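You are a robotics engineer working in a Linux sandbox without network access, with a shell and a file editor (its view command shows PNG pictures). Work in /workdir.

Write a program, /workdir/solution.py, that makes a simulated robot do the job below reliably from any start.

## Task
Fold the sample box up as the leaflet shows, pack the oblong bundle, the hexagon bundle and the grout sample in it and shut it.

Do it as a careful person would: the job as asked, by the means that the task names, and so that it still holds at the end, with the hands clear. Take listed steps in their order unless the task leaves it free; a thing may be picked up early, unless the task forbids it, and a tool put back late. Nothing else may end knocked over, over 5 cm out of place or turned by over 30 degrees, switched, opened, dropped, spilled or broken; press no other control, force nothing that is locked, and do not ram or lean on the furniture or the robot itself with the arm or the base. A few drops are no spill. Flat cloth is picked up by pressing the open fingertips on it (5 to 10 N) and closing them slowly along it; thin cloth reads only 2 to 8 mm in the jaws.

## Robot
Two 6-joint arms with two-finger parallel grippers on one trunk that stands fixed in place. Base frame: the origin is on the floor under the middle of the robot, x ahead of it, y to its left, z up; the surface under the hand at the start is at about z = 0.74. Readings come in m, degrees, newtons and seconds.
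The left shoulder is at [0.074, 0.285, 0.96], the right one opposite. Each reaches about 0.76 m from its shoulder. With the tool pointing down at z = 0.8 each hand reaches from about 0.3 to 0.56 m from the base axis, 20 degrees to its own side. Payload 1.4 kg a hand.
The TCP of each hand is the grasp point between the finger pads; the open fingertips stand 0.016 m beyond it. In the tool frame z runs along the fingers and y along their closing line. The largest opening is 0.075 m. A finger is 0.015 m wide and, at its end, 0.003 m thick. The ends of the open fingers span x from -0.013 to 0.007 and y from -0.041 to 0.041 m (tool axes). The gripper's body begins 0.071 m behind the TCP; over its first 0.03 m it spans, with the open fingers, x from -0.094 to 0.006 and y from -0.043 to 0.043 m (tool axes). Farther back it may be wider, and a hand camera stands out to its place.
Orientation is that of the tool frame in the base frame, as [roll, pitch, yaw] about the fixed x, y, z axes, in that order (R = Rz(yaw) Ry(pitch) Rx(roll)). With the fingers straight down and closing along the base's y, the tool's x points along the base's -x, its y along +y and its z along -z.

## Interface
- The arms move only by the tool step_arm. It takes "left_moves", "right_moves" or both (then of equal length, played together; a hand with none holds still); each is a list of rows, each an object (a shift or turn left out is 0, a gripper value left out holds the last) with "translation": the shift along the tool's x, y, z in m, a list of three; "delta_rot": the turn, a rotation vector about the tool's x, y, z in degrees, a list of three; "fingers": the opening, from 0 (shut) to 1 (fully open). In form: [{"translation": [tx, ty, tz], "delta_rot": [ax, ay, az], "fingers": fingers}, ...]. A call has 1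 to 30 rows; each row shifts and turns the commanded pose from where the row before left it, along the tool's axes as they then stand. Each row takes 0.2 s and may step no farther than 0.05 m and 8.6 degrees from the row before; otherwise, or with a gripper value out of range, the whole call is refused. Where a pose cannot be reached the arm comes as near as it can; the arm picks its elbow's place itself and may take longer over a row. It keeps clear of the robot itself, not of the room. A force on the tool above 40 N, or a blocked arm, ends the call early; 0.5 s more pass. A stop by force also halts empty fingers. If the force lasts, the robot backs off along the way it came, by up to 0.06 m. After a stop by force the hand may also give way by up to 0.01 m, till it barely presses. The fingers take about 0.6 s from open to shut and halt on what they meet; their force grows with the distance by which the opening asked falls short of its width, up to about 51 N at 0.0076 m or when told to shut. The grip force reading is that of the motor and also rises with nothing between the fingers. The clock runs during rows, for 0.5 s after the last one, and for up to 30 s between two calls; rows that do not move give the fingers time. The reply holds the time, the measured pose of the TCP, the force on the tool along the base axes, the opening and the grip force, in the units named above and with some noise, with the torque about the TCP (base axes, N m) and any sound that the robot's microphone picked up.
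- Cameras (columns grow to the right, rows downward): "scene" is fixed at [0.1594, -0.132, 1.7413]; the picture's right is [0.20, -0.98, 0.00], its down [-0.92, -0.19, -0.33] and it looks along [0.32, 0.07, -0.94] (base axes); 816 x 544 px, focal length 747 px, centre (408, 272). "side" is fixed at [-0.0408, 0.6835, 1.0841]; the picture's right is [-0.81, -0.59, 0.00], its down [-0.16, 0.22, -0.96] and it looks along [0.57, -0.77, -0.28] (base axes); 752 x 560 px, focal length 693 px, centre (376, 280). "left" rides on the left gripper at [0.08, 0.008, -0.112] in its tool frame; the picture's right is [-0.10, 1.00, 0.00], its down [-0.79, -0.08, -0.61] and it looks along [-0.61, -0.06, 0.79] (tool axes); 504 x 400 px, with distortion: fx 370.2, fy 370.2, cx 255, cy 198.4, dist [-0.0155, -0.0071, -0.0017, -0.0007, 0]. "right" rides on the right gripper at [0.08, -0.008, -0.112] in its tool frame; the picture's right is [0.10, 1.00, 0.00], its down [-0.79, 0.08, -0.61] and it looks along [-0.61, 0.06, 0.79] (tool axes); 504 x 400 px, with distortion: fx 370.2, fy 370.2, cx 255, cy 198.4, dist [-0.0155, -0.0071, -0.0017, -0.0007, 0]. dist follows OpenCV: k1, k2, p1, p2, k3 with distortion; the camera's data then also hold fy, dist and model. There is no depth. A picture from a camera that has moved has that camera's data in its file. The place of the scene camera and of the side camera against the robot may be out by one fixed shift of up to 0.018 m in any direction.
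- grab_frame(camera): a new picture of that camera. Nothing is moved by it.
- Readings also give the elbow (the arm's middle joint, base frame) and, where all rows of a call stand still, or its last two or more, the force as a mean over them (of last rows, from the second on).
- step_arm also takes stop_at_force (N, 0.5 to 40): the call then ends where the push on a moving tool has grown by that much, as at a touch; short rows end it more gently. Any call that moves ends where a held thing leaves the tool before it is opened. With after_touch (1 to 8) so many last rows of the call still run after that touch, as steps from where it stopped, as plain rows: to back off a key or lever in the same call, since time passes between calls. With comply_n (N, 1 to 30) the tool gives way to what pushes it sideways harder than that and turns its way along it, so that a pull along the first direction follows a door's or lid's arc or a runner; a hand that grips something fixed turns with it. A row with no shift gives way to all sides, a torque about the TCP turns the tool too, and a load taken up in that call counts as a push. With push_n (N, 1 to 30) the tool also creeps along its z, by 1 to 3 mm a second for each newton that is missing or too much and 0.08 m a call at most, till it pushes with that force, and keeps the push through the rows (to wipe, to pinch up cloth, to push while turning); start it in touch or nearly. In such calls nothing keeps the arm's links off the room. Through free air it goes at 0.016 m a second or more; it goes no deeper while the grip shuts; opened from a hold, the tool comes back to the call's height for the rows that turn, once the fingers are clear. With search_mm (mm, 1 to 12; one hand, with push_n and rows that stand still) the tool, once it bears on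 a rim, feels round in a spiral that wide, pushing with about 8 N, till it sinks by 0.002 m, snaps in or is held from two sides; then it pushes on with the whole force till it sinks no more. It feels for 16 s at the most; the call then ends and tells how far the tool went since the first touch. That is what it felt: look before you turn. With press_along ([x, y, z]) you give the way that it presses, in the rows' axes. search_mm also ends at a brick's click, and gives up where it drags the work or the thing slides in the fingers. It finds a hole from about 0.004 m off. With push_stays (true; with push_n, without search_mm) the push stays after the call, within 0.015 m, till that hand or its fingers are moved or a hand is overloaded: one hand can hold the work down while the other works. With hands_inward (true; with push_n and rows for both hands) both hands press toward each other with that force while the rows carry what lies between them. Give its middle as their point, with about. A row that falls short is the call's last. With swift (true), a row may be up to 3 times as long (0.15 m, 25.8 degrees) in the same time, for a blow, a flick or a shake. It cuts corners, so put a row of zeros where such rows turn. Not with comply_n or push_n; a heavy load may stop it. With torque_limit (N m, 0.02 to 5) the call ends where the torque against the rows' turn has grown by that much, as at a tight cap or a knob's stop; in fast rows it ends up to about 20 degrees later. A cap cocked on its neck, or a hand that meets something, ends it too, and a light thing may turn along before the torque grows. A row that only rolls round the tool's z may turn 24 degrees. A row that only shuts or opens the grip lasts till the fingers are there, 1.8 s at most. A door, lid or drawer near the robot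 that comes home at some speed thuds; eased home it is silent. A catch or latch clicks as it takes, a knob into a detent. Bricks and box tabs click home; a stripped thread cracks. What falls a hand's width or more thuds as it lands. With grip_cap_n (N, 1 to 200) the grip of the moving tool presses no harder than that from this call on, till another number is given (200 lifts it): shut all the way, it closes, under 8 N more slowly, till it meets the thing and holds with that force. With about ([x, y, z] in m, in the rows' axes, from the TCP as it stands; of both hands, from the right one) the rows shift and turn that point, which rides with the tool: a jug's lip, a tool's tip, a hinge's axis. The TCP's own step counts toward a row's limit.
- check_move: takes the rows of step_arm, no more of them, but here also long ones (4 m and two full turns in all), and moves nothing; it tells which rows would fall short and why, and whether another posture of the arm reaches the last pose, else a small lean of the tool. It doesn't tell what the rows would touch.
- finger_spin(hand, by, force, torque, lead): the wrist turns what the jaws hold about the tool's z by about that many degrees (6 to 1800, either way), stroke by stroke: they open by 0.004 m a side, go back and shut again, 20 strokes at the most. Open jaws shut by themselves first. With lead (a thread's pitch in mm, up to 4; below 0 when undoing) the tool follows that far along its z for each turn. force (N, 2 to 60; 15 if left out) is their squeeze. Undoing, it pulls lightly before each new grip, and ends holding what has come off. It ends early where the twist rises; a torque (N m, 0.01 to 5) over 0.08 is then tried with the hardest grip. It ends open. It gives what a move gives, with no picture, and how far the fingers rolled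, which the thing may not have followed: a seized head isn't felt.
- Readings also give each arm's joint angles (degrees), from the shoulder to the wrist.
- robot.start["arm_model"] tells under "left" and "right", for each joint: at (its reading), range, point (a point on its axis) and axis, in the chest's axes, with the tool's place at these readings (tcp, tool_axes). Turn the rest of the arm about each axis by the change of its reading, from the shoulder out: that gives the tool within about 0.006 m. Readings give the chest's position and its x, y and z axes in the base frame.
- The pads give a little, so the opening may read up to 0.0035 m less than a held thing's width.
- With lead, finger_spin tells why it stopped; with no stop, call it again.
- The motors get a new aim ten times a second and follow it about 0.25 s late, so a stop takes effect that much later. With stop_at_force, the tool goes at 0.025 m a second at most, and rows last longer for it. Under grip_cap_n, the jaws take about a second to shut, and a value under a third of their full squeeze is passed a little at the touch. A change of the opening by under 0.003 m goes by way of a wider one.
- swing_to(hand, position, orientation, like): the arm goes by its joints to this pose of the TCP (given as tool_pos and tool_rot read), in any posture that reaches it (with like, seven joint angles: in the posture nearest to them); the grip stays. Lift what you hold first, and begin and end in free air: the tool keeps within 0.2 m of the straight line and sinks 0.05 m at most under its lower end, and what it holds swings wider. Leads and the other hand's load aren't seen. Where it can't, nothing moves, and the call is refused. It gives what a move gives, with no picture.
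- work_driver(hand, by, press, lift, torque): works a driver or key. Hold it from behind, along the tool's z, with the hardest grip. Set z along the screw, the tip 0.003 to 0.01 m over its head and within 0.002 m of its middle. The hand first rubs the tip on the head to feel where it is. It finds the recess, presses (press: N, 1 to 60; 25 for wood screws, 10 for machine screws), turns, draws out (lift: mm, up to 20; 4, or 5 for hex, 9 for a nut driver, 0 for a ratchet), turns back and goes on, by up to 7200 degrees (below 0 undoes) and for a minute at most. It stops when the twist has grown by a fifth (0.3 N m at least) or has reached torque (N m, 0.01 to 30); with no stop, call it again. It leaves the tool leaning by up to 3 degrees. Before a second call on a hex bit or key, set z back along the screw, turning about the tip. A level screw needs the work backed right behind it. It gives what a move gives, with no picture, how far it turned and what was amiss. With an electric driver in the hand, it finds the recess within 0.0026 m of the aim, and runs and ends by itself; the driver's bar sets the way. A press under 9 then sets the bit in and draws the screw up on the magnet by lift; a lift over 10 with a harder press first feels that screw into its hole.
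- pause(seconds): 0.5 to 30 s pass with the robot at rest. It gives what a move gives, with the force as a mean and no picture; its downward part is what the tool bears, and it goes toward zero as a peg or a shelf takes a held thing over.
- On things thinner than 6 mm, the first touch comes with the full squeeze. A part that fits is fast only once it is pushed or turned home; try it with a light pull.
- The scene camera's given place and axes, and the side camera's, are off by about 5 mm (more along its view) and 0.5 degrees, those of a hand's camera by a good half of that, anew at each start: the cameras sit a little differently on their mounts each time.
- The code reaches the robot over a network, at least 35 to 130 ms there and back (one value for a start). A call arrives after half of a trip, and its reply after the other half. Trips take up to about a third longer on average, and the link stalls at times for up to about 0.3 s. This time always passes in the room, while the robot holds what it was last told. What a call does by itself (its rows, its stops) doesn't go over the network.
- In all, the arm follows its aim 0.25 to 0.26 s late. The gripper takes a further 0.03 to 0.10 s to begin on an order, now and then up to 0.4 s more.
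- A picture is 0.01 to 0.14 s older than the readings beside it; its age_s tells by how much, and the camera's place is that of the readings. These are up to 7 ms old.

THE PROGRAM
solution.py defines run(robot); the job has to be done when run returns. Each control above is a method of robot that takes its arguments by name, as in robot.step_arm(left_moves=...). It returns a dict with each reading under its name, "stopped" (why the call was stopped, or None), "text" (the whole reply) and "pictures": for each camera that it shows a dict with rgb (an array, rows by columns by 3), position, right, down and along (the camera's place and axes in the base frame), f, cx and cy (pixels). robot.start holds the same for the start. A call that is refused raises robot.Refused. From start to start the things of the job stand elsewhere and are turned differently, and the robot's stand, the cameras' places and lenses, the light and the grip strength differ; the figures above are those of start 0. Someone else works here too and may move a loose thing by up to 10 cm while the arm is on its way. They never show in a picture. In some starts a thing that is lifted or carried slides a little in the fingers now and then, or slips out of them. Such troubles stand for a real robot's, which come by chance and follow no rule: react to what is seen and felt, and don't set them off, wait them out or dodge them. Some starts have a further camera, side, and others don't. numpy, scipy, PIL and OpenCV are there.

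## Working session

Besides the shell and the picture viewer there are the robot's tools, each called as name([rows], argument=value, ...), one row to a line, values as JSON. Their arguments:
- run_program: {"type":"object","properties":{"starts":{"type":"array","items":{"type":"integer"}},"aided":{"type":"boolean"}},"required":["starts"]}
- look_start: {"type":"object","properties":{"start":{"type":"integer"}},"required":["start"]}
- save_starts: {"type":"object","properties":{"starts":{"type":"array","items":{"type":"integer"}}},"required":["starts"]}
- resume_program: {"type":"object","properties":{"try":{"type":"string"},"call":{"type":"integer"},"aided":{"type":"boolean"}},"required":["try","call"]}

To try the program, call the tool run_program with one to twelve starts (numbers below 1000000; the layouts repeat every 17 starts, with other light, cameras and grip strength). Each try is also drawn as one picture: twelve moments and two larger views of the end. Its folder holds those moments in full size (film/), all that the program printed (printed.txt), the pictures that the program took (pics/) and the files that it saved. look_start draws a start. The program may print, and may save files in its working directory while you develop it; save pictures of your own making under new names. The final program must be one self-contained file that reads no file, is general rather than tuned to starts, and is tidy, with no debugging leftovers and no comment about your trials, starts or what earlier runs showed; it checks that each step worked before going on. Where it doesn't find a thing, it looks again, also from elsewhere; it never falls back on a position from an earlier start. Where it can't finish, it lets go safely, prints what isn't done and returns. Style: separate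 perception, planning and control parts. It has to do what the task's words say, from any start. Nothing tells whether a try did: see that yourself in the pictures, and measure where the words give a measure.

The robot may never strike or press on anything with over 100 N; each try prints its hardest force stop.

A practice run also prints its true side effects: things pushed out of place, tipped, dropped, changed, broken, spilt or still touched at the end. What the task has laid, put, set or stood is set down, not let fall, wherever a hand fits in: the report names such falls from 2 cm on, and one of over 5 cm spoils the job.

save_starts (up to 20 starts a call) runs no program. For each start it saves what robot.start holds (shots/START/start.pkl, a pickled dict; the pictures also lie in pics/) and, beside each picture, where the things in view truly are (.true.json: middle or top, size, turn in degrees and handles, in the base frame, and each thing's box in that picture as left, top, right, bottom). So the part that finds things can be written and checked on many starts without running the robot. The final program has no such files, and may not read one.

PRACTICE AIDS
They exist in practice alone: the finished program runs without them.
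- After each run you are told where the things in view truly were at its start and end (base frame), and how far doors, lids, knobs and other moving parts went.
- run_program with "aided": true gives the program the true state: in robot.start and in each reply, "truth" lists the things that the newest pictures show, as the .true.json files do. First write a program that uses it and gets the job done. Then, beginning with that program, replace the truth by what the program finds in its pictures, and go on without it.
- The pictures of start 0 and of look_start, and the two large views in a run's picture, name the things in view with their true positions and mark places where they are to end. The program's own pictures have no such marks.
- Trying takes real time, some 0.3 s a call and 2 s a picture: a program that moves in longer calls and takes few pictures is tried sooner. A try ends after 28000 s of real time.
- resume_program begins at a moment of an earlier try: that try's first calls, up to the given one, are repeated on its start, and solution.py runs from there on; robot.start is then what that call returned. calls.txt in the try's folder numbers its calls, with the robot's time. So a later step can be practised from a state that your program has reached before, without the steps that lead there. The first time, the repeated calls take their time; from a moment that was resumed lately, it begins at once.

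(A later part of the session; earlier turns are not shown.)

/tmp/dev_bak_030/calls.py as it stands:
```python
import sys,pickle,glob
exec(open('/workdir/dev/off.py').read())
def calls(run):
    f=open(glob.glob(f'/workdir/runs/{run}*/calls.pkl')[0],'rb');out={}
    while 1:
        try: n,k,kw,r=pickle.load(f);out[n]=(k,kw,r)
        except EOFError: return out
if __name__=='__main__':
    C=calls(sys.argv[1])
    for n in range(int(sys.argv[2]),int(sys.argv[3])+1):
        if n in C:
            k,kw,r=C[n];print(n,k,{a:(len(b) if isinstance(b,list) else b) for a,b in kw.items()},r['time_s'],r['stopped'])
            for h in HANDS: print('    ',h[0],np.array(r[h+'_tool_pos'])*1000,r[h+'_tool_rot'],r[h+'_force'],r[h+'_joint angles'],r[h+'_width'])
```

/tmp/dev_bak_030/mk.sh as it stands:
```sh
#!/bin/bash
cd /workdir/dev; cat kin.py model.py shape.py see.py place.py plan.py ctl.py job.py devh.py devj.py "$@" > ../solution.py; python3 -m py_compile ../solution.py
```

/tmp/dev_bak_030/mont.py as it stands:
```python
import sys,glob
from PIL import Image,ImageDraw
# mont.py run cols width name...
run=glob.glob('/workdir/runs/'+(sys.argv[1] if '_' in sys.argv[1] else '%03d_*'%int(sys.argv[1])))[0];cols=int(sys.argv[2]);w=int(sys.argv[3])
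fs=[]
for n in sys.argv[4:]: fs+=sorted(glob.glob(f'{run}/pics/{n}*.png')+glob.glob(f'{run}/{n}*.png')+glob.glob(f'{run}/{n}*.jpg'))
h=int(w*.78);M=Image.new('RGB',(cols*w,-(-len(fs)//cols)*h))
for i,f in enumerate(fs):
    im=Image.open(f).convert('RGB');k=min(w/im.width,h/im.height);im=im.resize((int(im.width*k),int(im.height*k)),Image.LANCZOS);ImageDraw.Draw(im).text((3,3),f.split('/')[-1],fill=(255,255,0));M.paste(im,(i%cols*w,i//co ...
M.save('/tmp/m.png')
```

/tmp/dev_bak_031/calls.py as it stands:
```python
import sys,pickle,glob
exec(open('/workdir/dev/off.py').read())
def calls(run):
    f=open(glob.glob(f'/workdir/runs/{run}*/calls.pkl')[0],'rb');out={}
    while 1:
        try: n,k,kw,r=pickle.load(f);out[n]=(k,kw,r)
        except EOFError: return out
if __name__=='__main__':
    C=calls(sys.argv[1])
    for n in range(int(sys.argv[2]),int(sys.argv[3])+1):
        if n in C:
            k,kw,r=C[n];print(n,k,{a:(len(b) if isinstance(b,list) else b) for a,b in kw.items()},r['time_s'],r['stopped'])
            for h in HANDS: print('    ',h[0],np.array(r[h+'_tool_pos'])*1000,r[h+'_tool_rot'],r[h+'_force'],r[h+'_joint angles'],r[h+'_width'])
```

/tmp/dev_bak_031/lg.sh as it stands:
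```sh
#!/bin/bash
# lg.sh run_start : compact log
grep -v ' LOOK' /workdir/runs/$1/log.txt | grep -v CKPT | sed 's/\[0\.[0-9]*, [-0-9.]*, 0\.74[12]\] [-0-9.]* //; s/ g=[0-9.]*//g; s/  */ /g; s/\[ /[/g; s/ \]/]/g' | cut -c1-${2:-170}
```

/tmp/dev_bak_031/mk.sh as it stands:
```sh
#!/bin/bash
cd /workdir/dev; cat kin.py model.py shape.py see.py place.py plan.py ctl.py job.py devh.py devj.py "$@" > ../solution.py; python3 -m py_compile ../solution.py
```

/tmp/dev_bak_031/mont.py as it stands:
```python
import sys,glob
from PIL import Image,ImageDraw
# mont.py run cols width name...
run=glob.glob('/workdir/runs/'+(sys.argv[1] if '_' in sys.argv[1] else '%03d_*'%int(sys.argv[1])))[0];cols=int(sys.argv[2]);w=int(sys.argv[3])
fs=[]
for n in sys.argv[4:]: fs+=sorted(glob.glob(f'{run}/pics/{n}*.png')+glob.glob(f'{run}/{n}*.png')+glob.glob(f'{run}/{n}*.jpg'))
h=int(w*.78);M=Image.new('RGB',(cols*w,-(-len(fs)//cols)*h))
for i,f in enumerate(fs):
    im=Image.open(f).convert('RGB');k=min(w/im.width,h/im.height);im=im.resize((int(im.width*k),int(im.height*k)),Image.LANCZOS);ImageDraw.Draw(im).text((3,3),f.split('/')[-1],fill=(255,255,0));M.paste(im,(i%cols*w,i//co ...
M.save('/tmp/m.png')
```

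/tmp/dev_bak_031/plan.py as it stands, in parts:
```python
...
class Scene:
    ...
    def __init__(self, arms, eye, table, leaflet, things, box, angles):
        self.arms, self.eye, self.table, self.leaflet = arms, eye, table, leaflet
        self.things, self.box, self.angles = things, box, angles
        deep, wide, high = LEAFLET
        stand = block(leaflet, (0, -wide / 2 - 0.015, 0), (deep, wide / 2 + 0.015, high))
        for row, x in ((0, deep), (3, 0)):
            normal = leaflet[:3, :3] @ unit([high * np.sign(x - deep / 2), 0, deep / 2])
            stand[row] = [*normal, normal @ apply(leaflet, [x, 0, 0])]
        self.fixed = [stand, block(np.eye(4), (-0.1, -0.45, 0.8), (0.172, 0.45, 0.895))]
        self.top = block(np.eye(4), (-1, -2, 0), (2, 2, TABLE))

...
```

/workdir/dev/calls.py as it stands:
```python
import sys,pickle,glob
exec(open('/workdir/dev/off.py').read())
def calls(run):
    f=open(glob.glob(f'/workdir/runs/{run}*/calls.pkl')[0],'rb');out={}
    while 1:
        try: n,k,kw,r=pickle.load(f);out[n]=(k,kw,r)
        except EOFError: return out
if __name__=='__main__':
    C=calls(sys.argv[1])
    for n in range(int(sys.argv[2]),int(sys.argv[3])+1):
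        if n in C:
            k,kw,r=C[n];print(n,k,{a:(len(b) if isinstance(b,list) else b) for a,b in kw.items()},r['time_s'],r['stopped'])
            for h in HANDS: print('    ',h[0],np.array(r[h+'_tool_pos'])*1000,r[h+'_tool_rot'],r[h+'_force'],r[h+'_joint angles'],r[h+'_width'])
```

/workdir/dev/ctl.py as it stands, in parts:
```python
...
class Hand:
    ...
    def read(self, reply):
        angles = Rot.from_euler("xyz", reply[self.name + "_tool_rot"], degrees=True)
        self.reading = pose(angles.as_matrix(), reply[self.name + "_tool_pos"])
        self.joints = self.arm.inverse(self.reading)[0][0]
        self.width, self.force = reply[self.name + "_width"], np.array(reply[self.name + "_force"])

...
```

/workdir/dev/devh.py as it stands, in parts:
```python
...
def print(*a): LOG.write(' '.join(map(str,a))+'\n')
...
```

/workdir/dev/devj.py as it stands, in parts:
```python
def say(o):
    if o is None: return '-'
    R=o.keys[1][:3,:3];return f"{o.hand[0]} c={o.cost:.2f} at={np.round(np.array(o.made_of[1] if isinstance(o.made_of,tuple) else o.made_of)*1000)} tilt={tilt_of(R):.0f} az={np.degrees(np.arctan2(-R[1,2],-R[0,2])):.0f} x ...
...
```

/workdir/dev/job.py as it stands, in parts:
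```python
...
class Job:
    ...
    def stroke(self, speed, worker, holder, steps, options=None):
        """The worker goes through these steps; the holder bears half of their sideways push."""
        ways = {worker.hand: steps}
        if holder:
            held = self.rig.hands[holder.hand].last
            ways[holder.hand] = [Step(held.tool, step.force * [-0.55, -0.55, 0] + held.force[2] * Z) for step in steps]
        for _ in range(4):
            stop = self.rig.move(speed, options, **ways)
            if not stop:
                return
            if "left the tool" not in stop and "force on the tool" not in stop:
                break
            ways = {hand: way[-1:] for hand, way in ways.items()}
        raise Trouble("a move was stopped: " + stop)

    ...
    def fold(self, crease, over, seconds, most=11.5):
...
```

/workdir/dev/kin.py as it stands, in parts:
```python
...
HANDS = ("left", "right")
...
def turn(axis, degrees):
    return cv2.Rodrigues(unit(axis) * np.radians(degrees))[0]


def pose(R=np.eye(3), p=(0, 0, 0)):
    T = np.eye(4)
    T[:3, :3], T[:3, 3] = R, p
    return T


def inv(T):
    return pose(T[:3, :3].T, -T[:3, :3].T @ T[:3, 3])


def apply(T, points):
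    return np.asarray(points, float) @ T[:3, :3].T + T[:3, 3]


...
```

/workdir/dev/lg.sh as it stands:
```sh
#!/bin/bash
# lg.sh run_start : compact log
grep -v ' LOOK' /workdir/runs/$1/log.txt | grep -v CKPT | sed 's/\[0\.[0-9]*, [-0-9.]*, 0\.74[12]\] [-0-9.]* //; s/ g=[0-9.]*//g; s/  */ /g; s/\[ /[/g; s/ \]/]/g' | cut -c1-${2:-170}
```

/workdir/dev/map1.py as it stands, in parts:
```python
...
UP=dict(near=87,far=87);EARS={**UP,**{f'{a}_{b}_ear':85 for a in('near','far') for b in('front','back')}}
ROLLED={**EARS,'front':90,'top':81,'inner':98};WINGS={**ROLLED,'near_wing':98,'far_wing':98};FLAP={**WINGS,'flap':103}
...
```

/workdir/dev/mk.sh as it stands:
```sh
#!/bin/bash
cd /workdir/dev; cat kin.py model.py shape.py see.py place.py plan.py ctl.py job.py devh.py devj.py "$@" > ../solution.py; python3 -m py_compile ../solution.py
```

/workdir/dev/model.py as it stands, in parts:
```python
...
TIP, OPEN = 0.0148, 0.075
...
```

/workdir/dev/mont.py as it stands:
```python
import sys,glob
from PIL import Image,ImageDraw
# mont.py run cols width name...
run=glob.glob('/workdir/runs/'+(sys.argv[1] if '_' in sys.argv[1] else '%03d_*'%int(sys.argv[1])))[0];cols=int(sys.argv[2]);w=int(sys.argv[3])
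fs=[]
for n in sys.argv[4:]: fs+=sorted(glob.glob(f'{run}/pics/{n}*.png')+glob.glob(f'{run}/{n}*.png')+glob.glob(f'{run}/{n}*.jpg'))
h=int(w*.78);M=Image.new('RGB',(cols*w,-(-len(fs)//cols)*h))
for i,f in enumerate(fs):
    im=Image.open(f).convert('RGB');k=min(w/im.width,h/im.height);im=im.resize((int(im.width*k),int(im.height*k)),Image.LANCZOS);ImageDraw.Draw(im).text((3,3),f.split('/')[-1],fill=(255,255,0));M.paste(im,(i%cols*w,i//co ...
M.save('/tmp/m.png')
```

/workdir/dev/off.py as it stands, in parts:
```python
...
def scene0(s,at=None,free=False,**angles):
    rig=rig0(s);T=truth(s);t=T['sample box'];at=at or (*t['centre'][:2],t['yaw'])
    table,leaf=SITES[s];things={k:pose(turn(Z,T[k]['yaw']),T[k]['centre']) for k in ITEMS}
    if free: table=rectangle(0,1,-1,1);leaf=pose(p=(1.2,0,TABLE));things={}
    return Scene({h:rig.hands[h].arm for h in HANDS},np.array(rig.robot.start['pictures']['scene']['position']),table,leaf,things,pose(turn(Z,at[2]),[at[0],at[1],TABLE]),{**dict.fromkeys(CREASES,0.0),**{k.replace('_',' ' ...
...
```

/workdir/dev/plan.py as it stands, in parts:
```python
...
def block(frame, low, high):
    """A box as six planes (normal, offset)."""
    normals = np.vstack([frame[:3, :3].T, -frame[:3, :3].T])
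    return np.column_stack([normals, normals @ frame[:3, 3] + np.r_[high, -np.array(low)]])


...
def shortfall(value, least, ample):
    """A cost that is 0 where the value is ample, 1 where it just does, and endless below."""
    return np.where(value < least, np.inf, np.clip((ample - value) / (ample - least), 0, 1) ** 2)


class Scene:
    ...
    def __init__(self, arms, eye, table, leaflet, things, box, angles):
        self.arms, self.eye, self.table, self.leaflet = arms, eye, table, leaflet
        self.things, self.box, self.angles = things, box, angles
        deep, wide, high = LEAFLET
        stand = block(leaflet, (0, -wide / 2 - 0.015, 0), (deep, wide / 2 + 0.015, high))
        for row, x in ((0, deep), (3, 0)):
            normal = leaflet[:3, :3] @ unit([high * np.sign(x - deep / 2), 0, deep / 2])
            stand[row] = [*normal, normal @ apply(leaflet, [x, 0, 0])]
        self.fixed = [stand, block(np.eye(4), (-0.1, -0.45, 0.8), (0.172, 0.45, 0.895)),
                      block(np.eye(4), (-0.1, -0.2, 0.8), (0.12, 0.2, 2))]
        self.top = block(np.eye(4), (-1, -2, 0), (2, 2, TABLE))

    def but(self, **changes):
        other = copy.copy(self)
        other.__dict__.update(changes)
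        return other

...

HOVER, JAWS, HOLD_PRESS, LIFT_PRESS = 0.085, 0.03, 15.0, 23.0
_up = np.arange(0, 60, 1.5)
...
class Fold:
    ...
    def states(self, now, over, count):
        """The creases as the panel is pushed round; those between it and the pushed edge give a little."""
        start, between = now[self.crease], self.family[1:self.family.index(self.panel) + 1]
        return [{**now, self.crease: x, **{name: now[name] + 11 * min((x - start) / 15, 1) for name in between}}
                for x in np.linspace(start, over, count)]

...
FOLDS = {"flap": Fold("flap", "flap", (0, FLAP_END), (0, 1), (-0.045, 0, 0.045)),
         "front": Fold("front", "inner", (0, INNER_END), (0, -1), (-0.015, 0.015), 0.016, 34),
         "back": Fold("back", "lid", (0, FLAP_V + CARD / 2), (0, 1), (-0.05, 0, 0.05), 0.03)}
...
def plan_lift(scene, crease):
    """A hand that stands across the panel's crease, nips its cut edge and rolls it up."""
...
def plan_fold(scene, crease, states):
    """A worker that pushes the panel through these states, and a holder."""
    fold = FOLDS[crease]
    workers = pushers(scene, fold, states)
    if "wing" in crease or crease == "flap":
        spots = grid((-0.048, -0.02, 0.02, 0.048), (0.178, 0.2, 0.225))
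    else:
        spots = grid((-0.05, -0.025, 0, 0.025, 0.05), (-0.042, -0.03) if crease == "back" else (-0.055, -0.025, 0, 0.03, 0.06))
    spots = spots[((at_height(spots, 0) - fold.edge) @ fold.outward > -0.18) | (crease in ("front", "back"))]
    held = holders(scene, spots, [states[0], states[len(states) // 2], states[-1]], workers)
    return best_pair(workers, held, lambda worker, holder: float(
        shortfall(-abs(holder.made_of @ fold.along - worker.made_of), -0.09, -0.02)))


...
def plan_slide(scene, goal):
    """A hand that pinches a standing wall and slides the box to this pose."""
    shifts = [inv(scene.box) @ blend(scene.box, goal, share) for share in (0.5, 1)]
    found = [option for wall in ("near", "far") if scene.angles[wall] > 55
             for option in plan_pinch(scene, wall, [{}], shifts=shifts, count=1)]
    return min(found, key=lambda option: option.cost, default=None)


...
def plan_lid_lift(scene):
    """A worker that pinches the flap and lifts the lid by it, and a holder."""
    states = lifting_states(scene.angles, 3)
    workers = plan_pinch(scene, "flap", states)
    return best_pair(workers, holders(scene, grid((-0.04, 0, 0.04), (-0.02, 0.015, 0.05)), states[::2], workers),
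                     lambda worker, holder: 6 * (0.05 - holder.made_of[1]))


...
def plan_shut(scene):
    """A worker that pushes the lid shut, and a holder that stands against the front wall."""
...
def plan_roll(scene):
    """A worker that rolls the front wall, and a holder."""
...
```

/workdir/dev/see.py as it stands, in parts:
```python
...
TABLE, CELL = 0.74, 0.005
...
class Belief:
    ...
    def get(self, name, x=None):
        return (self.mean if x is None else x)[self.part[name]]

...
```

```bash
cd /workdir/dev; python3 - <<'E'
def sub(f,a,b,n=1):
    s=open(f).read();assert a in s,(f,a);open(f,'w').write(s.replace(a,b,n))
sub('plan.py','''0.895)),
                      block(np.eye(4), (-0.1, -0.2, 0.8), (0.12, 0.2, 2))]''','''0.895))]''')
sub('plan.py','0.085, 0.03, 15.0, 23.0','0.085, 0.03, 18.0, 23.0')
sub('plan.py','''lambda worker, holder: float(
        shortfall(-abs(holder.made_of @ fold.along - worker.made_of), -0.09, -0.02)))''','''lambda worker, holder: 2 * float(
        shortfall(-abs(holder.made_of @ fold.along - worker.made_of), -0.065, -0.01)))''')
sub('job.py','[-0.55, -0.55, 0]','[-0.75, -0.75, 0]')
sub('job.py','the holder bears half of','the holder bears most of')
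E
cat > t7.py <<'E'
exec(open('/workdir/dev/map1.py').read().split("if __name__")[0])
for name,at,ang in (('near',None,{}),('far',None,UP),('front',(.375,.02,0),EARS),('far wing',(.35,-.04,8),ROLLED),('near wing',(.405,-.05,0),ROLLED),('flap',(.405,-.05,0),WINGS),('back',(.40,-.05,0),{**FLAP,'back':16})):
    sc=scene0(0,at,**{**ang,name:14});l=plan_lift(sc.but(angles={**sc.angles,name:0}),name) if name!='back' else None
    c,w,h=plan_fold(sc,name,FOLDS[name].states(sc.angles,{'front':72,'back':92}.get(name,162),5));print(name,say(l),'||','%.2f'%c,say(w),'|',say(h))
sc=scene0(0,(.375,.02,0),**{**EARS,'front':38,'top':9,'inner':10});c,w,h=plan_roll(sc);print('roll',c,say(w),say(h))
sc=scene0(0,(.40,-.05,0),**FLAP);c,w,h=plan_lid_lift(sc);print('lid',c,say(w),say(h))
sc=scene0(0,(.40,-.05,0),**{**FLAP,'back':48});c,w,h=plan_shut(sc);print('shut',c,say(w),say(h))
print(say(plan_slide(scene0(0,**UP),pose(turn(Z,0),[.375,.02,TABLE]))))
E
python3 t7.py
```

```text
near l c=0.00 at=[-72.  55.   3.] tilt=3 az=-180 x=90 || 1.79 r c=0.28 at=0.0 tilt=16 az=-158 x=92 | l c=0.28 at=[0. 0. 3.] tilt=24 az=60 x=124
far l c=0.92 at=[72. 55.  3.] tilt=8 az=67 x=90 || 0.93 l c=0.69 at=55.0 tilt=32 az=68 x=174 | r c=0.00 at=[-25.  30.   3.] tilt=0 az=-180 x=120
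front r c=1.17 at=[ -15. -118.    3.] tilt=8 az=-157 x=180 || 0.29 r c=0.29 at=15.0 tilt=24 az=-67 x=163 | l c=0.00 at=[25. 60.  3.] tilt=0 az=-180 x=90
far wing l c=0.23 at=[ 60. 224.   3.] tilt=8 az=-67 x=90 || 1.70 l c=0.35 at=200.0 tilt=16 az=45 x=-111 | r c=0.07 at=[-48. 178.   3.] tilt=12 az=-90 x=-90
near wing l c=0.00 at=[-60. 212.   3.] tilt=3 az=-180 x=90 || 1.82 r c=0.73 at=200.0 tilt=24 az=-112 x=-86 | l c=0.07 at=[ 48. 225.   3.] tilt=12 az=90 x=-90
flap l c=0.00 at=[-45. 258.   3.] tilt=3 az=90 x=180 || 0.74 l c=0.28 at=-45.0 tilt=24 az=112 x=-158 | r c=0.40 at=[-48. 178.   3.] tilt=12 az=-120 x=179
back - || 1.73 l c=0.15 at=50.0 tilt=16 az=112 x=-115 | r c=1.57 at=[ 50. -30.   3.] tilt=24 az=-150 x=175
roll 0.836248660071258 r c=0.09 at=-15.0 tilt=22 az=-90 x=180 l c=0.75 at=[-20.  60.   3.] tilt=24 az=60 x=-120
lid 1.6741894786009914 l c=0.48 at=[  0. 308.   0.] tilt=38 az=-163 x=171 r c=0.27 at=[ 40. -20.   3.] tilt=12 az=-90 x=-151
shut 0.6211943398501452 l c=0.34 at=50.0 tilt=24 az=90 x=-140 r c=0.16 at=0.0 tilt=24 az=-90 x=154
l c=0.00 at=[-122.   55.    0.] tilt=3 az=-180 x=90
```

```bash
cd /workdir/dev; ./mk.sh e17.py; OMP_NUM_THREADS=1 OPENBLAS_NUM_THREADS=1 nohup nice -n 19 python3 map1.py > /tmp/map1.log 2>&1 &
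```

```text
(no output)
```

run_program(starts=[0,17,34,51], aided=true)

```text
start 0: the program ran to its end; ended at 925 s after 610 calls; force stops 0; side effects: none; picture: runs/033_start0/film.png
truly, at the start (base frame, m): sample box middle [0.415, -0.011, 0.741], turned 27.0 degrees; oblong bundle middle [0.444, -0.365, 0.75], turned -12.0 degrees; sample box inside top [0.415, -0.009, 0.743], turned 27.0 degrees; hexagon bundle middle [0.358, -0.232, 0.75], turned 76.0 degrees; grout sample middle [0.57, -0.247, 0.755], turned -47.0 degrees; sample box left back ear middle [0.263, 0.033, 0.741], turned to 0.0 degrees (shut 90.0, open 0.0); sample box back wall middle [0.368, 0.085, 0.741], turned to -0.0 degrees (shut 90.0, open 0.0); sample box left lid wing middle [0.225, 0.132, 0.741], turned to 0.0 degrees (shut 90.0, open 0.0); sample box left side middle [0.311, -0.063, 0.741], turned to 0.0 degrees (shut 90.0, open 0.0); sample box lid middle [0.322, 0.177, 0.741], turned to -0.0 degrees (shut 90.0, open 0.0); sample box left front ear middle [0.359, -0.159, 0.741], turned to -0.0 degrees (shut 90.0, open 0.0); sample box right back ear middle [0.472, 0.137, 0.741], turned to 0.0 degrees (shut 90.0, open 0.0); sample box lid flap middle [0.278, 0.264, 0.741], turned to 0.0 degrees (shut 90.0, open 0.0); sample box right lid wing middle [0.416, 0.227, 0.741], turned to 0.0 degrees (shut 90.0, open 0.0); sample box front wall middle [0.463, -0.107, 0.741], turned to -0.0 degrees (shut 90.0, open 0.0); sample box right side middle [0.52, 0.042, 0.741], turned to 0.0 degrees (shut 90.0, open 0.0)
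truly, at the end (base frame, m): sample box middle [0.402, -0.06, 0.742], turned -2.0 degrees; oblong bundle middle [0.444, -0.365, 0.75], turned -12.0 degrees; sample box inside top [0.402, -0.058, 0.743], turned -2.0 degrees; hexagon bundle middle [0.358, -0.232, 0.75], turned 76.0 degrees; grout sample middle [0.57, -0.247, 0.755], turned -47.0 degrees; sample box lid flap middle [0.414, 0.221, 0.762], turned to 103.3 degrees (shut 90.0, open 0.0); sample box left lid wing middle [0.328, 0.156, 0.761], turned to 103.3 degrees (shut 90.0, open 0.0); sample box lid middle [0.411, 0.149, 0.741], turned to 0.1 degrees (shut 90.0, open 0.0); sample box left back ear middle [0.341, 0.024, 0.769], turned to 83.4 degrees (shut 90.0, open 0.0); sample box back wall middle [0.407, 0.047, 0.742], turned to -0.1 degrees (shut 90.0, open 0.0); sample box right back ear middle [0.471, 0.019, 0.769], turned to 83.5 degrees (shut 90.0, open 0.0); sample box right lid wing middle [0.517, 0.148, 0.742], turned to 0.7 degrees (shut 90.0, open 0.0); sample box left side middle [0.309, -0.056, 0.767], turned to 86.6 degrees (shut 90.0, open 0.0); sample box right side middle [0.496, -0.064, 0.767], turned to 85.4 degrees (shut 90.0, open 0.0); sample box left front ear middle [0.335, -0.139, 0.769], turned to 83.9 degrees (shut 90.0, open 0.0); sample box right front ear middle [0.463, -0.144, 0.769], turned to 83.9 degrees (shut 90.0, open 0.0)
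truly, parts that move: sample box left back ear turns from 90 (shut) to 0 (open) degrees: 0 at the start, -39.8 to 149.6 on the way, 83.4 at the end; sample box back wall turns from 90 (shut) to 0 (open) degrees: -0 at the start, -1 to 0.5 on the way, -0.1 at the end; sample box left lid wing turns from 90 (shut) to 0 (open) degrees: 0 at the start, 0 to 172 on the way, 103.3 at the end; sample box left side turns from 90 (shut) to 0 (open) degrees: 0 at the start, 0 to 149.4 on the way, 86.6 at the end; sample box lid turns from 90 (shut) to 0 (open) degrees: -0 at the start, -0.2 to 0.2 on the way, 0.1 at the end; sample box left front ear turns from 90 (shut) to 0 (open) degrees: -0 at the start, -32 to 149.8 on the way, 83.9 at the end; sample box right back ear turns from 90 (shut) to 0 (open) degrees: 0 at the start, -24.6 to 149.8 on the way, 83.5 at the end; sample box lid flap turns from 90 (shut) to 0 (open) degrees: 0 at the start, 0 to 172 on the way, 103.3 at the end

start 17: the program ran to its end; ended at 327 s after 215 calls; force stops 0; side effects: none; picture: runs/033_start17/film.png
truly, at the start (base frame, m): sample box middle [0.415, -0.011, 0.741], turned 27.0 degrees; oblong bundle middle [0.444, -0.365, 0.75], turned -12.0 degrees; sample box inside top [0.415, -0.009, 0.743], turned 27.0 degrees; hexagon bundle middle [0.358, -0.232, 0.75], turned 76.0 degrees; grout sample middle [0.57, -0.247, 0.755], turned -47.0 degrees; sample box left back ear middle [0.263, 0.033, 0.741], turned to 0.0 degrees (shut 90.0, open 0.0); sample box left front ear middle [0.359, -0.159, 0.741], turned to -0.0 degrees (shut 90.0, open 0.0); sample box left lid wing middle [0.225, 0.132, 0.741], turned to 0.0 degrees (shut 90.0, open 0.0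); sample box back wall middle [0.368, 0.085, 0.741], turned to -0.0 degrees (shut 90.0, open 0.0); sample box left side middle [0.311, -0.063, 0.741], turned to 0.0 degrees (shut 90.0, open 0.0); sample box lid middle [0.322, 0.177, 0.741], turned to -0.0 degrees (shut 90.0, open 0.0); sample box inner wall middle [0.489, -0.158, 0.741], turned to -0.0 degrees (shut 90.0, open 0.0); sample box lid flap middle [0.278, 0.264, 0.741], turned to 0.0 degrees (shut 90.0, open 0.0); sample box wall top middle [0.476, -0.132, 0.741], turned to -0.0 degrees (shut 90.0, open 0.0); sample box right back ear middle [0.472, 0.137, 0.741], turned to 0.0 degrees (shut 90.0, open 0.0); sample box right lid wing middle [0.416, 0.227, 0.741], turned to 0.0 degrees (shut 90.0, open 0.0)
truly, at the end (base frame, m): sample box middle [0.38, 0.014, 0.742], turned -1.0 degrees; oblong bundle middle [0.444, -0.365, 0.75], turned -12.0 degrees; sample box inside top [0.38, 0.015, 0.743], turned -1.0 degrees; hexagon bundle middle [0.356, -0.233, 0.75], turned 80.0 degrees; grout sample middle [0.57, -0.247, 0.755], turned -47.0 degrees; sample box right back ear middle [0.446, 0.094, 0.768], turned to 84.3 degrees (shut 90.0, open 0.0); sample box back wall middle [0.382, 0.121, 0.742], turned to 0.0 degrees (shut 90.0, open 0.0); sample box inner wall middle [0.378, -0.151, 0.742], turned to 0.4 degrees (shut 90.0, open 0.0); sample box right front ear middle [0.442, -0.068, 0.768], turned to 84.8 degrees (shut 90.0, open 0.0); sample box wall top middle [0.378, -0.122, 0.742], turned to -0.4 degrees (shut 90.0, open 0.0); sample box front wall middle [0.379, -0.093, 0.742], turned to -0.0 degrees (shut 90.0, open 0.0); sample box right side middle [0.473, 0.012, 0.767], turned to 87.7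 degrees (shut 90.0, open 0.0); sample box lid middle [0.383, 0.223, 0.742], turned to -0.0 degrees (shut 90.0, open 0.0); sample box right lid wing middle [0.49, 0.225, 0.742], turned to 0.1 degrees (shut 90.0, open 0.0); sample box left back ear middle [0.265, 0.122, 0.743], turned to 0.5 degrees (shut 90.0, open 0.0); sample box left front ear middle [0.262, -0.092, 0.743], turned to 0.0 degrees (shut 90.0, open 0.0)
truly, parts that move: sample box left back ear turns from 90 (shut) to 0 (open) degrees: 0 at the start, 0 to 0.5 on the way, 0.5 at the end; sample box left front ear turns from 90 (shut) to 0 (open) degrees: -0 at the start, -0 to -0 on the way, 0 at the end; sample box left lid wing turns from 90 (shut) to 0 (open) degrees: 0 at the start, 0 to 0.2 on the way, 0.2 at the end; sample box back wall turns from 90 (shut) to 0 (open) degrees: -0 at the start, -0 to 0.4 on the way, 0 at the end; sample box left side turns from 90 (shut) to 0 (open) degrees: 0 at the start, 0 to 3.5 on the way, 3.5 at the end; sample box lid turns from 90 (shut) to 0 (open) degrees: -0 at the start, -0.2 to -0 on the way, -0 at the end; sample box inner wall turns from 90 (shut) to 0 (open) degrees: -0 at the start, -0 to 0.5 on the way, 0.4 at the end; sample box lid flap turns from 90 (shut) to 0 (open) degrees: 0 at the start, 0 to 0 on the way, 0 at the end

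start 34: the program ran to its end; ended at 274 s after 184 calls; force stops 0; side effects: none; picture: runs/033_start34/film.png
truly, at the start (base frame, m): sample box middle [0.415, -0.011, 0.741], turned 27.0 degrees; oblong bundle middle [0.444, -0.365, 0.75], turned -12.0 degrees; sample box inside top [0.415, -0.009, 0.743], turned 27.0 degrees; hexagon bundle middle [0.358, -0.232, 0.75], turned 76.0 degrees; grout sample middle [0.57, -0.247, 0.755], turned -47.0 degrees; sample box left back ear middle [0.263, 0.033, 0.741], turned to 0.0 degrees (shut 90.0, open 0.0); sample box left side middle [0.311, -0.063, 0.741], turned to 0.0 degrees (shut 90.0, open 0.0); sample box back wall middle [0.368, 0.085, 0.741], turned to -0.0 degrees (shut 90.0, open 0.0); sample box left lid wing middle [0.225, 0.132, 0.741], turned to 0.0 degrees (shut 90.0, open 0.0); sample box lid middle [0.322, 0.177, 0.741], turned to -0.0 degrees (shut 90.0, open 0.0); sample box left front ear middle [0.359, -0.159, 0.741], turned to -0.0 degrees (shut 90.0, open 0.0); sample box front wall middle [0.463, -0.107, 0.741], turned to -0.0 degrees (shut 90.0, open 0.0); sample box right back ear middle [0.472, 0.137, 0.741], turned to 0.0 degrees (shut 90.0, open 0.0); sample box right side middle [0.52, 0.042, 0.741], turned to 0.0 degrees (shut 90.0, open 0.0); sample box wall top middle [0.476, -0.132, 0.741], turned to -0.0 degrees (shut 90.0, open 0.0); sample box lid flap middle [0.278, 0.264, 0.741], turned to 0.0 degrees (shut 90.0, open 0.0)
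truly, at the end (base frame, m): sample box middle [0.376, 0.016, 0.742], turned -1.0 degrees; oblong bundle middle [0.444, -0.365, 0.75], turned -12.0 degrees; sample box inside top [0.377, 0.017, 0.743], turned -1.0 degrees; hexagon bundle middle [0.357, -0.232, 0.75], turned 78.0 degrees; grout sample middle [0.57, -0.247, 0.755], turned -47.0 degrees; sample box right back ear middle [0.443, 0.095, 0.769], turned to 84.5 degrees (shut 90.0, open 0.0); sample box back wall middle [0.378, 0.123, 0.742], turned to 0.0 degrees (shut 90.0, open 0.0); sample box inner wall middle [0.374, -0.149, 0.742], turned to 0.4 degrees (shut 90.0, open 0.0); sample box right front ear middle [0.439, -0.067, 0.769], turned to 84.2 degrees (shut 90.0, open 0.0); sample box wall top middle [0.374, -0.121, 0.742], turned to -0.3 degrees (shut 90.0, open 0.0); sample box front wall middle [0.375, -0.092, 0.742], turned to -0.0 degrees (shut 90.0, open 0.0); sample box right side middle [0.47, 0.014, 0.767], turned to 86.2 degrees (shut 90.0, open 0.0); sample box lid middle [0.38, 0.225, 0.742], turned to -0.0 degrees (shut 90.0, open 0.0); sample box left back ear middle [0.262, 0.124, 0.745], turned to 0.5 degrees (shut 90.0, open 0.0); sample box right lid wing middle [0.487, 0.226, 0.742], turned to 0.1 degrees (shut 90.0, open 0.0); sample box left side middle [0.26, 0.018, 0.745], turned to 8.1 degrees (shut 90.0, open 0.0)
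truly, parts that move: sample box left back ear turns from 90 (shut) to 0 (open) degrees: 0 at the start, 0 to 0.5 on the way, 0.5 at the end; sample box left side turns from 90 (shut) to 0 (open) degrees: 0 at the start, 0 to 8.1 on the way, 8.1 at the end; sample box back wall turns from 90 (shut) to 0 (open) degrees: -0 at the start, -0.6 to 0.5 on the way, 0 at the end; sample box left lid wing turns from 90 (shut) to 0 (open) degrees: 0 at the start, 0 to 0.3 on the way, 0.3 at the end; sample box lid turns from 90 (shut) to 0 (open) degrees: -0 at the start, -0.1 to -0 on the way, -0 at the end; sample box left front ear turns from 90 (shut) to 0 (open) degrees: -0 at the start, -0 to -0 on the way, -0 at the end; sample box front wall turns from 90 (shut) to 0 (open) degrees: -0 at the start, -0.1 to 0.3 on the way, -0 at the end; sample box right back ear turns from 90 (shut) to 0 (open) degrees: 0 at the start, -21.4 to 149.8 on the way, 84.5 at the end

start 51: the program ran to its end; ended at 306 s after 206 calls; force stops 0; side effects: none; picture: runs/033_start51/film.png
truly, at the start (base frame, m): sample box middle [0.415, -0.011, 0.741], turned 27.0 degrees; oblong bundle middle [0.444, -0.365, 0.75], turned -12.0 degrees; sample box inside top [0.415, -0.009, 0.743], turned 27.0 degrees; hexagon bundle middle [0.358, -0.232, 0.75], turned 76.0 degrees; grout sample middle [0.57, -0.247, 0.755], turned -47.0 degrees; sample box left back ear middle [0.263, 0.033, 0.741], turned to 0.0 degrees (shut 90.0, open 0.0); sample box back wall middle [0.368, 0.085, 0.741], turned to -0.0 degrees (shut 90.0, open 0.0); sample box left lid wing middle [0.225, 0.132, 0.741], turned to 0.0 degrees (shut 90.0, open 0.0); sample box left side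 middle [0.311, -0.063, 0.741], turned to 0.0 degrees (shut 90.0, open 0.0); sample box lid middle [0.322, 0.177, 0.741], turned to -0.0 degrees (shut 90.0, open 0.0); sample box left front ear middle [0.359, -0.159, 0.741], turned to -0.0 degrees (shut 90.0, open 0.0); sample box inner wall middle [0.489, -0.158, 0.741], turned to -0.0 degrees (shut 90.0, open 0.0); sample box right back ear middle [0.472, 0.137, 0.741], turned to 0.0 degrees (shut 90.0, open 0.0); sample box wall top middle [0.476, -0.132, 0.741], turned to -0.0 degrees (shut 90.0, open 0.0); sample box lid flap middle [0.278, 0.264, 0.741], turned to 0.0 degrees (shut 90.0, open 0.0); sample box front wall middle [0.463, -0.107, 0.741], turned to -0.0 degrees (shut 90.0, open 0.0)
truly, at the end (base frame, m): sample box middle [0.38, 0.014, 0.742], turned 0.0 degrees; oblong bundle middle [0.444, -0.365, 0.75], turned -12.0 degrees; sample box inside top [0.38, 0.016, 0.743], turned 0.0 degrees; hexagon bundle middle [0.356, -0.233, 0.75], turned 80.0 degrees; grout sample middle [0.57, -0.247, 0.755], turned -47.0 degrees; sample box right back ear middle [0.445, 0.095, 0.768], turned to 84.1 degrees (shut 90.0, open 0.0); sample box back wall middle [0.381, 0.121, 0.742], turned to 0.1 degrees (shut 90.0, open 0.0); sample box inner wall middle [0.38, -0.151, 0.742], turned to 0.3 degrees (shut 90.0, open 0.0); sample box right front ear middle [0.443, -0.067, 0.768], turned to 84.6 degrees (shut 90.0, open 0.0); sample box wall top middle [0.38, -0.122, 0.742], turned to -0.3 degrees (shut 90.0, open 0.0); sample box front wall middle [0.38, -0.093, 0.742], turned to -0.0 degrees (shut 90.0, open 0.0); sample box right side middle [0.473, 0.013, 0.767], turned to 88.4 degrees (shut 90.0, open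 0.0); sample box lid middle [0.382, 0.223, 0.742], turned to -0.1 degrees (shut 90.0, open 0.0); sample box left back ear middle [0.264, 0.121, 0.742], turned to 0.4 degrees (shut 90.0, open 0.0); sample box right lid wing middle [0.488, 0.226, 0.742], turned to 0.1 degrees (shut 90.0, open 0.0); sample box left side middle [0.263, 0.015, 0.742], turned to 0.1 degrees (shut 90.0, open 0.0)
truly, parts that move: sample box left back ear turns from 90 (shut) to 0 (open) degrees: 0 at the start, 0 to 0.4 on the way, 0.4 at the end; sample box back wall turns from 90 (shut) to 0 (open) degrees: -0 at the start, -0.3 to 0.3 on the way, 0.1 at the end; sample box left lid wing turns from 90 (shut) to 0 (open) degrees: 0 at the start, 0 to 0 on the way, 0 at the end; sample box left side turns from 90 (shut) to 0 (open) degrees: 0 at the start, 0 to 0.1 on the way, 0.1 at the end; sample box lid turns from 90 (shut) to 0 (open) degrees: -0 at the start, -0.2 to 0.1 on the way, -0.1 at the end; sample box left front ear turns from 90 (shut) to 0 (open) degrees: -0 at the start, -0 to 0.2 on the way, 0.2 at the end; sample box inner wall turns from 90 (shut) to 0 (open) degrees: -0 at the start, -0 to 0.4 on the way, 0.3 at the end; sample box right back ear turns from 90 (shut) to 0 (open) degrees: 0 at the start, -29.7 to 149.6 on the way, 84.1 at the end
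```

```bash
cd /workdir/dev; for s in 17 51; do echo == $s; ./lg.sh 033_start$s 170 | head -12; done; echo == 0; ./lg.sh 033_start0 200 | grep -v -E 'pinched|turned|CHECK back' | tail -42
```

```text
== 17
PLAN lift near 0.00 l c=0.00 at=[-72. 55. 3.] tilt=3 az=-180 x=90 | -
PLAN lift near 0.00 l c=0.00 at=[-72. 55. 3.] tilt=3 az=-180 x=90 | -
 >> 19 ['left hand out of reach, approached as far as the arm can: row 2 (row 2: the arm would meet the other arm; short by 0.011 m and 0.0 degrees)']
TROUBLE a move was stopped: out of reach
 >> 20 ['right hand out of reach, approached as far as the arm can: row 4 (row 4: the arm would meet the other arm; short by 0.007 m and 0.0 degrees)']
PLAN lift near 0.00 l c=0.00 at=[-72. 55. 3.] tilt=3 az=-180 x=90 | -
 >> 28 ['left hand out of reach, approached as far as the arm can: row 1 (row 1: the arm would meet the other arm; short by 0.006 m and 0.0 degrees)']
TROUBLE a move was stopped: out of reach
 >> 29 ['right hand out of reach, approached as far as the arm can: row 1 (row 1: the arm would meet the other arm; short by 0.009 m and 2.0 degrees)']
PLAN lift near 0.00 l c=0.00 at=[-72. 55. 3.] tilt=3 az=-180 x=90 | -
 >> 37 ['left hand out of reach, approached as far as the arm can: row 3 (row 3: the arm would meet the other arm; short by 0.012 m and 0.0 degrees)']
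TROUBLE a move was stopped: out of reach
== 51
PLAN lift near 0.00 l c=0.00 at=[-72. 55. 3.] tilt=3 az=-180 x=90 | -
 >> 10 ['left hand out of reach, approached as far as the arm can: row 3 (row 3: the arm would meet the other arm; short by 0.003 m and 0.0 degrees)']
TROUBLE a move was stopped: out of reach
PLAN lift near 0.00 l c=0.00 at=[-72. 55. 3.] tilt=3 az=-180 x=90 | -
 >> 19 ['left hand out of reach, approached as far as the arm can: row 3 (row 3: the arm would meet the other arm; short by 0.009 m and 0.0 degrees)']
TROUBLE a move was stopped: out of reach
 >> 20 ['right hand out of reach, approached as far as the arm can: row 4 (row 4: the arm would meet the other arm; short by 0.015 m and 0.0 degrees)']
PLAN lift near 0.00 l c=0.00 at=[-72. 55. 3.] tilt=3 az=-180 x=90 | -
 >> 28 ['left hand out of reach, approached as far as the arm can: row 2 (row 2: the arm would meet the other arm; short by 0.014 m and 0.0 degrees)']
TROUBLE a move was stopped: out of reach
 >> 29 ['right hand out of reach, approached as far as the arm can: row 1 (row 1: the arm would meet the other arm; short by 0.004 m and 1.0 degrees)']
REST 32 48.9 {}
== 0
PLAN far 1.07 l c=0.92 at=55.0 tilt=40 az=68 x=144 | r c=0.00 at=[-25. 30. 3.] tilt=0 az=-180 x=120
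 CHECK over far=64 near=89 nbe=-20 nfe=-16 0 l: w=0.0 miss=[5.4 -3.7 2.2] Fz=-3.9 r: w=0.2 miss=[-2. 1.1 -0.9] Fz=17.1
 CHECK over far=144 fbe=-20 ffe=-20 near=89 nbe=-20 nfe=-16 0 l: w=0.0 miss=[-5.9 -3.3 -1.8] Fz=9.7 r: w=0.2 miss=[-1.8 -0.6 -1.1] Fz=16.6
REST 162 233.1 {'near': 89, 'nfe': -16, 'nbe': -20, 'far': 86, 'ffe': -11, 'fbe': -11}
PLAN slide 0.00 l c=0.00 at=[-122. 55. 0.] tilt=1 az=-180 x=90 | -
PLAN near front ear 150 lead 44 1.33 r c=0.24 at=[-121. -116. 0.] tilt=5 az=-72 x=118 | l c=0.07 at=[-50. 165. 3.] tilt=12 az=60 x=-151
PLAN far front ear 150 lead 0 1.06 r c=0.91 at=[121. -116. 0.] tilt=11 az=-60 x=-80 | l c=0.07 at=[50. 110. 3.] tilt=12 az=150 x=-149
PLAN near back ear 150 lead 44 1.16 l c=0.15 at=[-121. 116. 0.] tilt=15 az=68 x=-114 | r c=0.00 at=[0. -165. 3.] tilt=0 az=-180 x=180
PLAN far back ear 150 lead 0 1.05 l c=0.76 at=[121. 116. 0.] tilt=16 az=67 x=80 | r c=0.00 at=[50. -165. 3.] tilt=0 az=-180 x=180
REST 268 401.5 {'near': 90, 'nfe': 84, 'nbe': 84, 'far': 87, 'ffe': 84, 'fbe': 84}
PLAN lift front 0.00 r c=1.15 at=[8. -118. 3.] tilt=21 az=-172 x=179 | -
PLAN front 0.51 r c=0.21 at=15.0 tilt=16 az=-90 x=180 | l c=0.24 at=[0. 60. 3.] tilt=0 az=-180 x=150
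 CHECK over far=86 fbe=84 ffe=87 front=70 inner=21 near=87 nbe=84 nfe=88 top=15 0 l: w=0.2 miss=[2.6 1.8 2.4] Fz=14.2
REST 313 460.6 {'front': 33, 'top': 7, 'inner': 12, 'near': 87, 'nfe': 84, 'nbe': 84, 'far': 86, 'ffe': 85, 'fbe': 84}
PLAN roll inf - | -
TROUBLE no way to reach the front wall
PLAN roll inf - | -
TROUBLE no way to reach the front wall
REST 322 472.1 {'front': 33, 'top': 7, 'inner': 12, 'near': 87, 'nfe': 84, 'nbe': 84, 'far': 86, 'ffe': 85, 'fbe': 84}
PLAN slide 0.00 r c=0.00 at=[-122. -55. 0.] tilt=3 az=-180 x=-90 | -
PLAN lift far wing 0.00 l c=0.23 at=[60. 224. 3.] tilt=8 az=-67 x=90 | -
PLAN lift far wing 0.00 l c=0.24 at=[60. 224. 3.] tilt=8 az=-67 x=90 | -
PLAN lift far wing 0.00 l c=0.26 at=[60. 224. 3.] tilt=8 az=-67 x=90 | -
PLAN lift far wing 0.00 l c=0.26 at=[60. 224. 3.] tilt=8 az=-67 x=90 | -
TROUBLE the far wing did not come up
PLAN lift far wing 0.00 l c=0.28 at=[60. 224. 3.] tilt=8 az=-67 x=90 | -
PLAN lift far wing 0.00 l c=0.29 at=[60. 224. 3.] tilt=8 az=-67 x=90 | -
PLAN lift far wing 0.00 l c=0.30 at=[60. 224. 3.] tilt=8 az=-67 x=90 | -
PLAN lift far wing 0.00 l c=0.31 at=[60. 224. 3.] tilt=8 az=-67 x=90 | -
TROUBLE the far wing did not come up
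REST 466 704.8 {'front': 32, 'top': 7, 'inner': 12, 'near': 87, 'nfe': 84, 'nbe': 84, 'far': 86, 'ffe': 84, 'fbe': 84}
PLAN slide 0.00 l c=0.00 at=[-122. 0. 0.] tilt=3 az=-180 x=90 | -
PLAN lift near wing 0.00 l c=0.00 at=[-60. 212. 3.] tilt=3 az=-180 x=90 | -
PLAN lift near wing 0.00 l c=0.00 at=[-60. 224. 3.] tilt=3 az=-180 x=90 | -
PLAN near wing 1.66 r c=0.65 at=200.0 tilt=24 az=-112 x=-86 | l c=0.28 at=[20. 225. 3.] tilt=24 az=60 x=-85
 CHECK over far=85 fbe=84 near=87 nbe=84 nfe=84 nw=172 0 l: w=0.0 miss=[4.5 -3.2 4.2] Fz=15.8 r: w=0.0 miss=[5.7 2.1 3.3] Fz=4.1
REST 545 833.7 {'front': 32, 'top': 6, 'inner': 12, 'near': 87, 'nfe': 84, 'nbe': 84, 'nw': 103, 'far': 85, 'ffe': 84, 'fbe': 84}
PLAN lift flap 0.00 l c=0.00 at=[-45. 258. 3.] tilt=3 az=90 x=180 | -
PLAN flap 0.67 l c=0.21 at=-45.0 tilt=16 az=90 x=180 | r c=0.47 at=[-48. 178. 3.] tilt=12 az=-90 x=151
 CHECK over far=85 fbe=84 ffe=84 flap=66 near=87 nbe=84 nfe=84 nw=103 0 l: w=0.2 miss=[1.9 4.4 -2.7] Fz=-0.7 r: w=0.0 miss=[1.6 0.9 -0.5] Fz=16.1
 CHECK over far=85 fbe=84 ffe=84 flap=172 near=87 nbe=84 nfe=84 nw=103 0 l: w=0.2 miss=[2.4 -5.1 1.9] Fz=5.9 r: w=0.0 miss=[1.1 2.3 -0.5] Fz=16.8
REST 609 921.8 {'front': 32, 'top': 6, 'inner': 12, 'flap': 103, 'near': 87, 'nfe': 84, 'nbe': 83, 'nw': 103, 'far': 85, 'ffe': 84, 'fbe': 84}
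```

```bash
cd /workdir/dev; grep -n -E "PLAN lift (far|near) wing" -A3 ../runs/033_start0/log.txt | grep -E "LOOK|PLAN" | cut -c1-90 | sed -n '1,8p;33,40p'; python3 - <<'E'
exec(open('/workdir/dev/calls.py').read().split("if __name__")[0])
C=calls('033_start0')
def show(a,b,B):
  for n in range(a,b):
    if n not in C: continue
    k,kw,r=C[n];h='left'
    T=B@pose(Rot.from_euler('xyz',r[h+'_tool_rot'],degrees=True).as_matrix(),r[h+'_tool_pos']);w=r[h+'_width']
    print(n,k[:5],np.round(1000*apply(T,[0,w/2,TIP])),np.round(1000*apply(T,[0,-w/2,TIP])),'roll %.1f'%np.degrees(np.arcsin(T[2,1])),B[:3,:3]@r[h+'_force'],'w',w,r[h+'_finger_force'])
import re
L=open('/workdir/runs/033_start0/log.txt').read().split('\n')
for key in('PLAN lift far wing','PLAN lift near wing'):
    i=[k for k,l in enumerate(L) if l.startswith(key)][0];l=L[i+3];n=int(l.split()[0]);x,y,w=map(float,re.search(r'\(\[(.*?), (.*?)\], (.*?),',l).groups())
    print(key,l[:80]);show(n,n+9,inv(pose(turn(Z,w),[x,y,.74])))
C=calls('033_start51')
for n in range(5,12):
    if n in C: k,kw,r=C[n];print(n,[(r[h+'_tool_pos'],r[h+'_tool_rot'],r[h+'_joint angles']) for h in HANDS])
E
```

```text
119:PLAN lift far wing 0.00 l c=0.23 at=[ 60. 224.   3.] tilt=8 az=-67 x=90 | -
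120-340 LOOK right ok [348.5 -38.6   8.1] ([0.346, -0.046], 6.0, 0) front=33 top=7/7 inner
121-341 LOOK left ok [348.5 -38.6   8.1] ([0.346, -0.046], 6.0, 0) front=33 top=7/7 inner=
122-343 LOOK left ok [348.4 -38.6   8.2] ([0.346, -0.046], 6.0, 0) front=33 top=7/7 inner=
125:PLAN lift far wing 0.00 l c=0.24 at=[ 60. 224.   3.] tilt=8 az=-67 x=90 | -
126-354 LOOK right ok [349.9 -36.8   7.9] ([0.348, -0.045], 6.0, 0) front=33 top=7/7 inner
127-355 LOOK left ok [350.  -36.7   7.9] ([0.348, -0.045], 6.0, 0) front=33 top=7/7 inner=
128-357 LOOK left ok [349.9 -36.8   7.9] ([0.348, -0.045], 6.0, 0) front=33 top=7/7 inner=
184:PLAN lift near wing 0.00 l c=0.00 at=[-60. 212.   3.] tilt=3 az=-180 x=90 | -
185-482 LOOK right ok [404.  -51.3   0.1] ([0.401, -0.06], -2.0, 0) front=32/32 top=7/7 in
186-483 LOOK left ok [404.  -51.3   0. ] ([0.401, -0.06], -2.0, 0) front=32/32 top=7/7 inn
187-485 LOOK left ok [404.  -51.3   0. ] ([0.401, -0.06], -2.0, 0) front=32 top=7/7 inner=
190:PLAN lift near wing 0.00 l c=0.00 at=[-60. 224.   3.] tilt=3 az=-180 x=90 | -
191-499 LOOK right ok [401.4 -50.3   0.5] ([0.399, -0.06], -2.0, 0) front=32/32 top=7/7 in
192-500 LOOK left ok [401.4 -50.4   0.5] ([0.399, -0.06], -2.0, 0) front=32/32 top=7/7 inn
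193-502 LOOK left ok [401.3 -50.5   0.5] ([0.399, -0.06], -2.0, 0) front=32 top=7/7 inner=
PLAN lift far wing 343 LOOK left ok [348.4 -38.6   8.2] ([0.346, -0.046], 6.0, 0) front=33 top=7/7 
344 step_ [130. 218.  14.] [ 55. 217.  15.] roll -0.3 [ 0.9 -0.9  1.2] w 0.075 0.0
345 step_ [129. 218.   1.] [ 55. 215.   1.] roll 0.0 [-3.1  2.1 20.4] w 0.0744 0.1
346 step_ [127. 216.   1.] [ 60. 214.   0.] roll 1.0 [-0.1  1.8 20.5] w 0.067 9.2
347 step_ [ 98. 215.  32.] [ 55. 212.   7.] roll 30.3 [-1.1  0.6 20.7] w 0.0499 0.1
348 pause [ 96. 215.  31.] [ 56. 211.   7.] roll 30.6 [-0.5  0.9 19. ] w 0.0469 0.1
349 step_ [129. 219.  92.] [ 56. 217.  75.] roll 13.1 [-2.6  2.9  0.7] w 0.0749 0.0
PLAN lift near wing 485 LOOK left ok [404.  -51.3   0. ] ([0.401, -0.06], -2.0, 0) front=32 top=7/7 
486 step_ [-65. 205.  17.] [-139.  203.   10.] roll 5.2 [ 0.8 -0.8 -0.1] w 0.0748 0.0
487 step_ [-66. 204.  16.] [-140.  203.   10.] roll 5.0 [-1.9  0.8  0.5] w 0.0748 0.0
488 step_ [-65. 204.  17.] [-139.  202.   10.] roll 4.9 [-1.6  0.9  0.1] w 0.0748 0.1
489 step_ [-61. 203.  18.] [-136.  201.   11.] roll 5.4 [-0.1  1.  -1.5] w 0.0748 0.0
490 step_ [-65. 199.   6.] [-139.  198.    0.] roll 4.4 [ 3.6 -0.3 21.6] w 0.0745 0.0
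491 step_ [-66. 200.   5.] [-137.  199.   -0.] roll 4.0 [-2.6  0.1 24.2] w 0.071 9.0
492 step_ [-62. 203.  -1.] [-109.  203.   22.] roll -25.7 [ 0.2  1.2 19.5] w 0.0516 0.0
493 pause [-63. 202.  -1.] [-106.  203.   20.] roll -25.3 [ 1.1 -0.9 21. ] w 0.0478 0.0
5 [([0.2899, -0.0245, 0.7716], [177.4, 3.7, 117.9], [56.2, 45.7, 0.0, 89.3, 41.2, 92.2, -5.8]), ([0.2527, -0.1477, 0.9051], [156.9, -52.3, 138.8], [1.2, 20.7, 0.0, 127.5, 57.7, 38.6, 41.4])]
7 [([0.2853, -0.0246, 0.7694], [177.4, 3.5, 117.5], [56.8, 45.7, 0.0, 89.8, 40.8, 92.2, -5.7]), ([0.2527, -0.1477, 0.9051], [156.9, -52.4, 138.7], [1.2, 20.7, 0.0, 127.5, 57.7, 38.6, 41.4])]
8 [([0.286, -0.0235, 0.7704], [177.8, 3.3, 117.4], [56.5, 45.5, 0.0, 89.8, 41.1, 91.9, -6.1]), ([0.2527, -0.1477, 0.9051], [156.9, -52.4, 138.7], [1.2, 20.7, 0.0, 127.5, 57.7, 38.6, 41.4])]
9 [([0.2851, -0.0245, 0.7704], [177.5, 3.4, 117.1], [56.8, 45.6, 0.0, 89.8, 41.1, 92.1, -6.1]), ([0.2527, -0.1477, 0.9051], [156.9, -52.4, 138.7], [1.2, 20.7, 0.0, 127.5, 57.6, 38.6, 41.4])]
10 [([0.2847, -0.0249, 0.7607], [177.6, 3.6, 117.1], [56.9, 46.5, 0.0, 90.6, 39.0, 92.0, -6.1]), ([0.2527, -0.1477, 0.9051], [156.9, -52.4, 138.7], [1.2, 20.7, 0.0, 127.5, 57.6, 38.6, 41.4])]
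11 [([0.2846, -0.0249, 0.7607], [177.5, 3.6, 117.1], [56.9, 46.5, 0.0, 90.6, 39.1, 92.1, -6.1]), ([0.2539, -0.1485, 0.9288], [157.6, -52.4, 138.3], [1.1, 17.4, 0.0, 125.1, 63.7, 39.0, 41.3])]
```

```bash
cd /workdir/dev; python3 mont.py 033_start0 2 700 o343 o485
```

```text
(no output)
```

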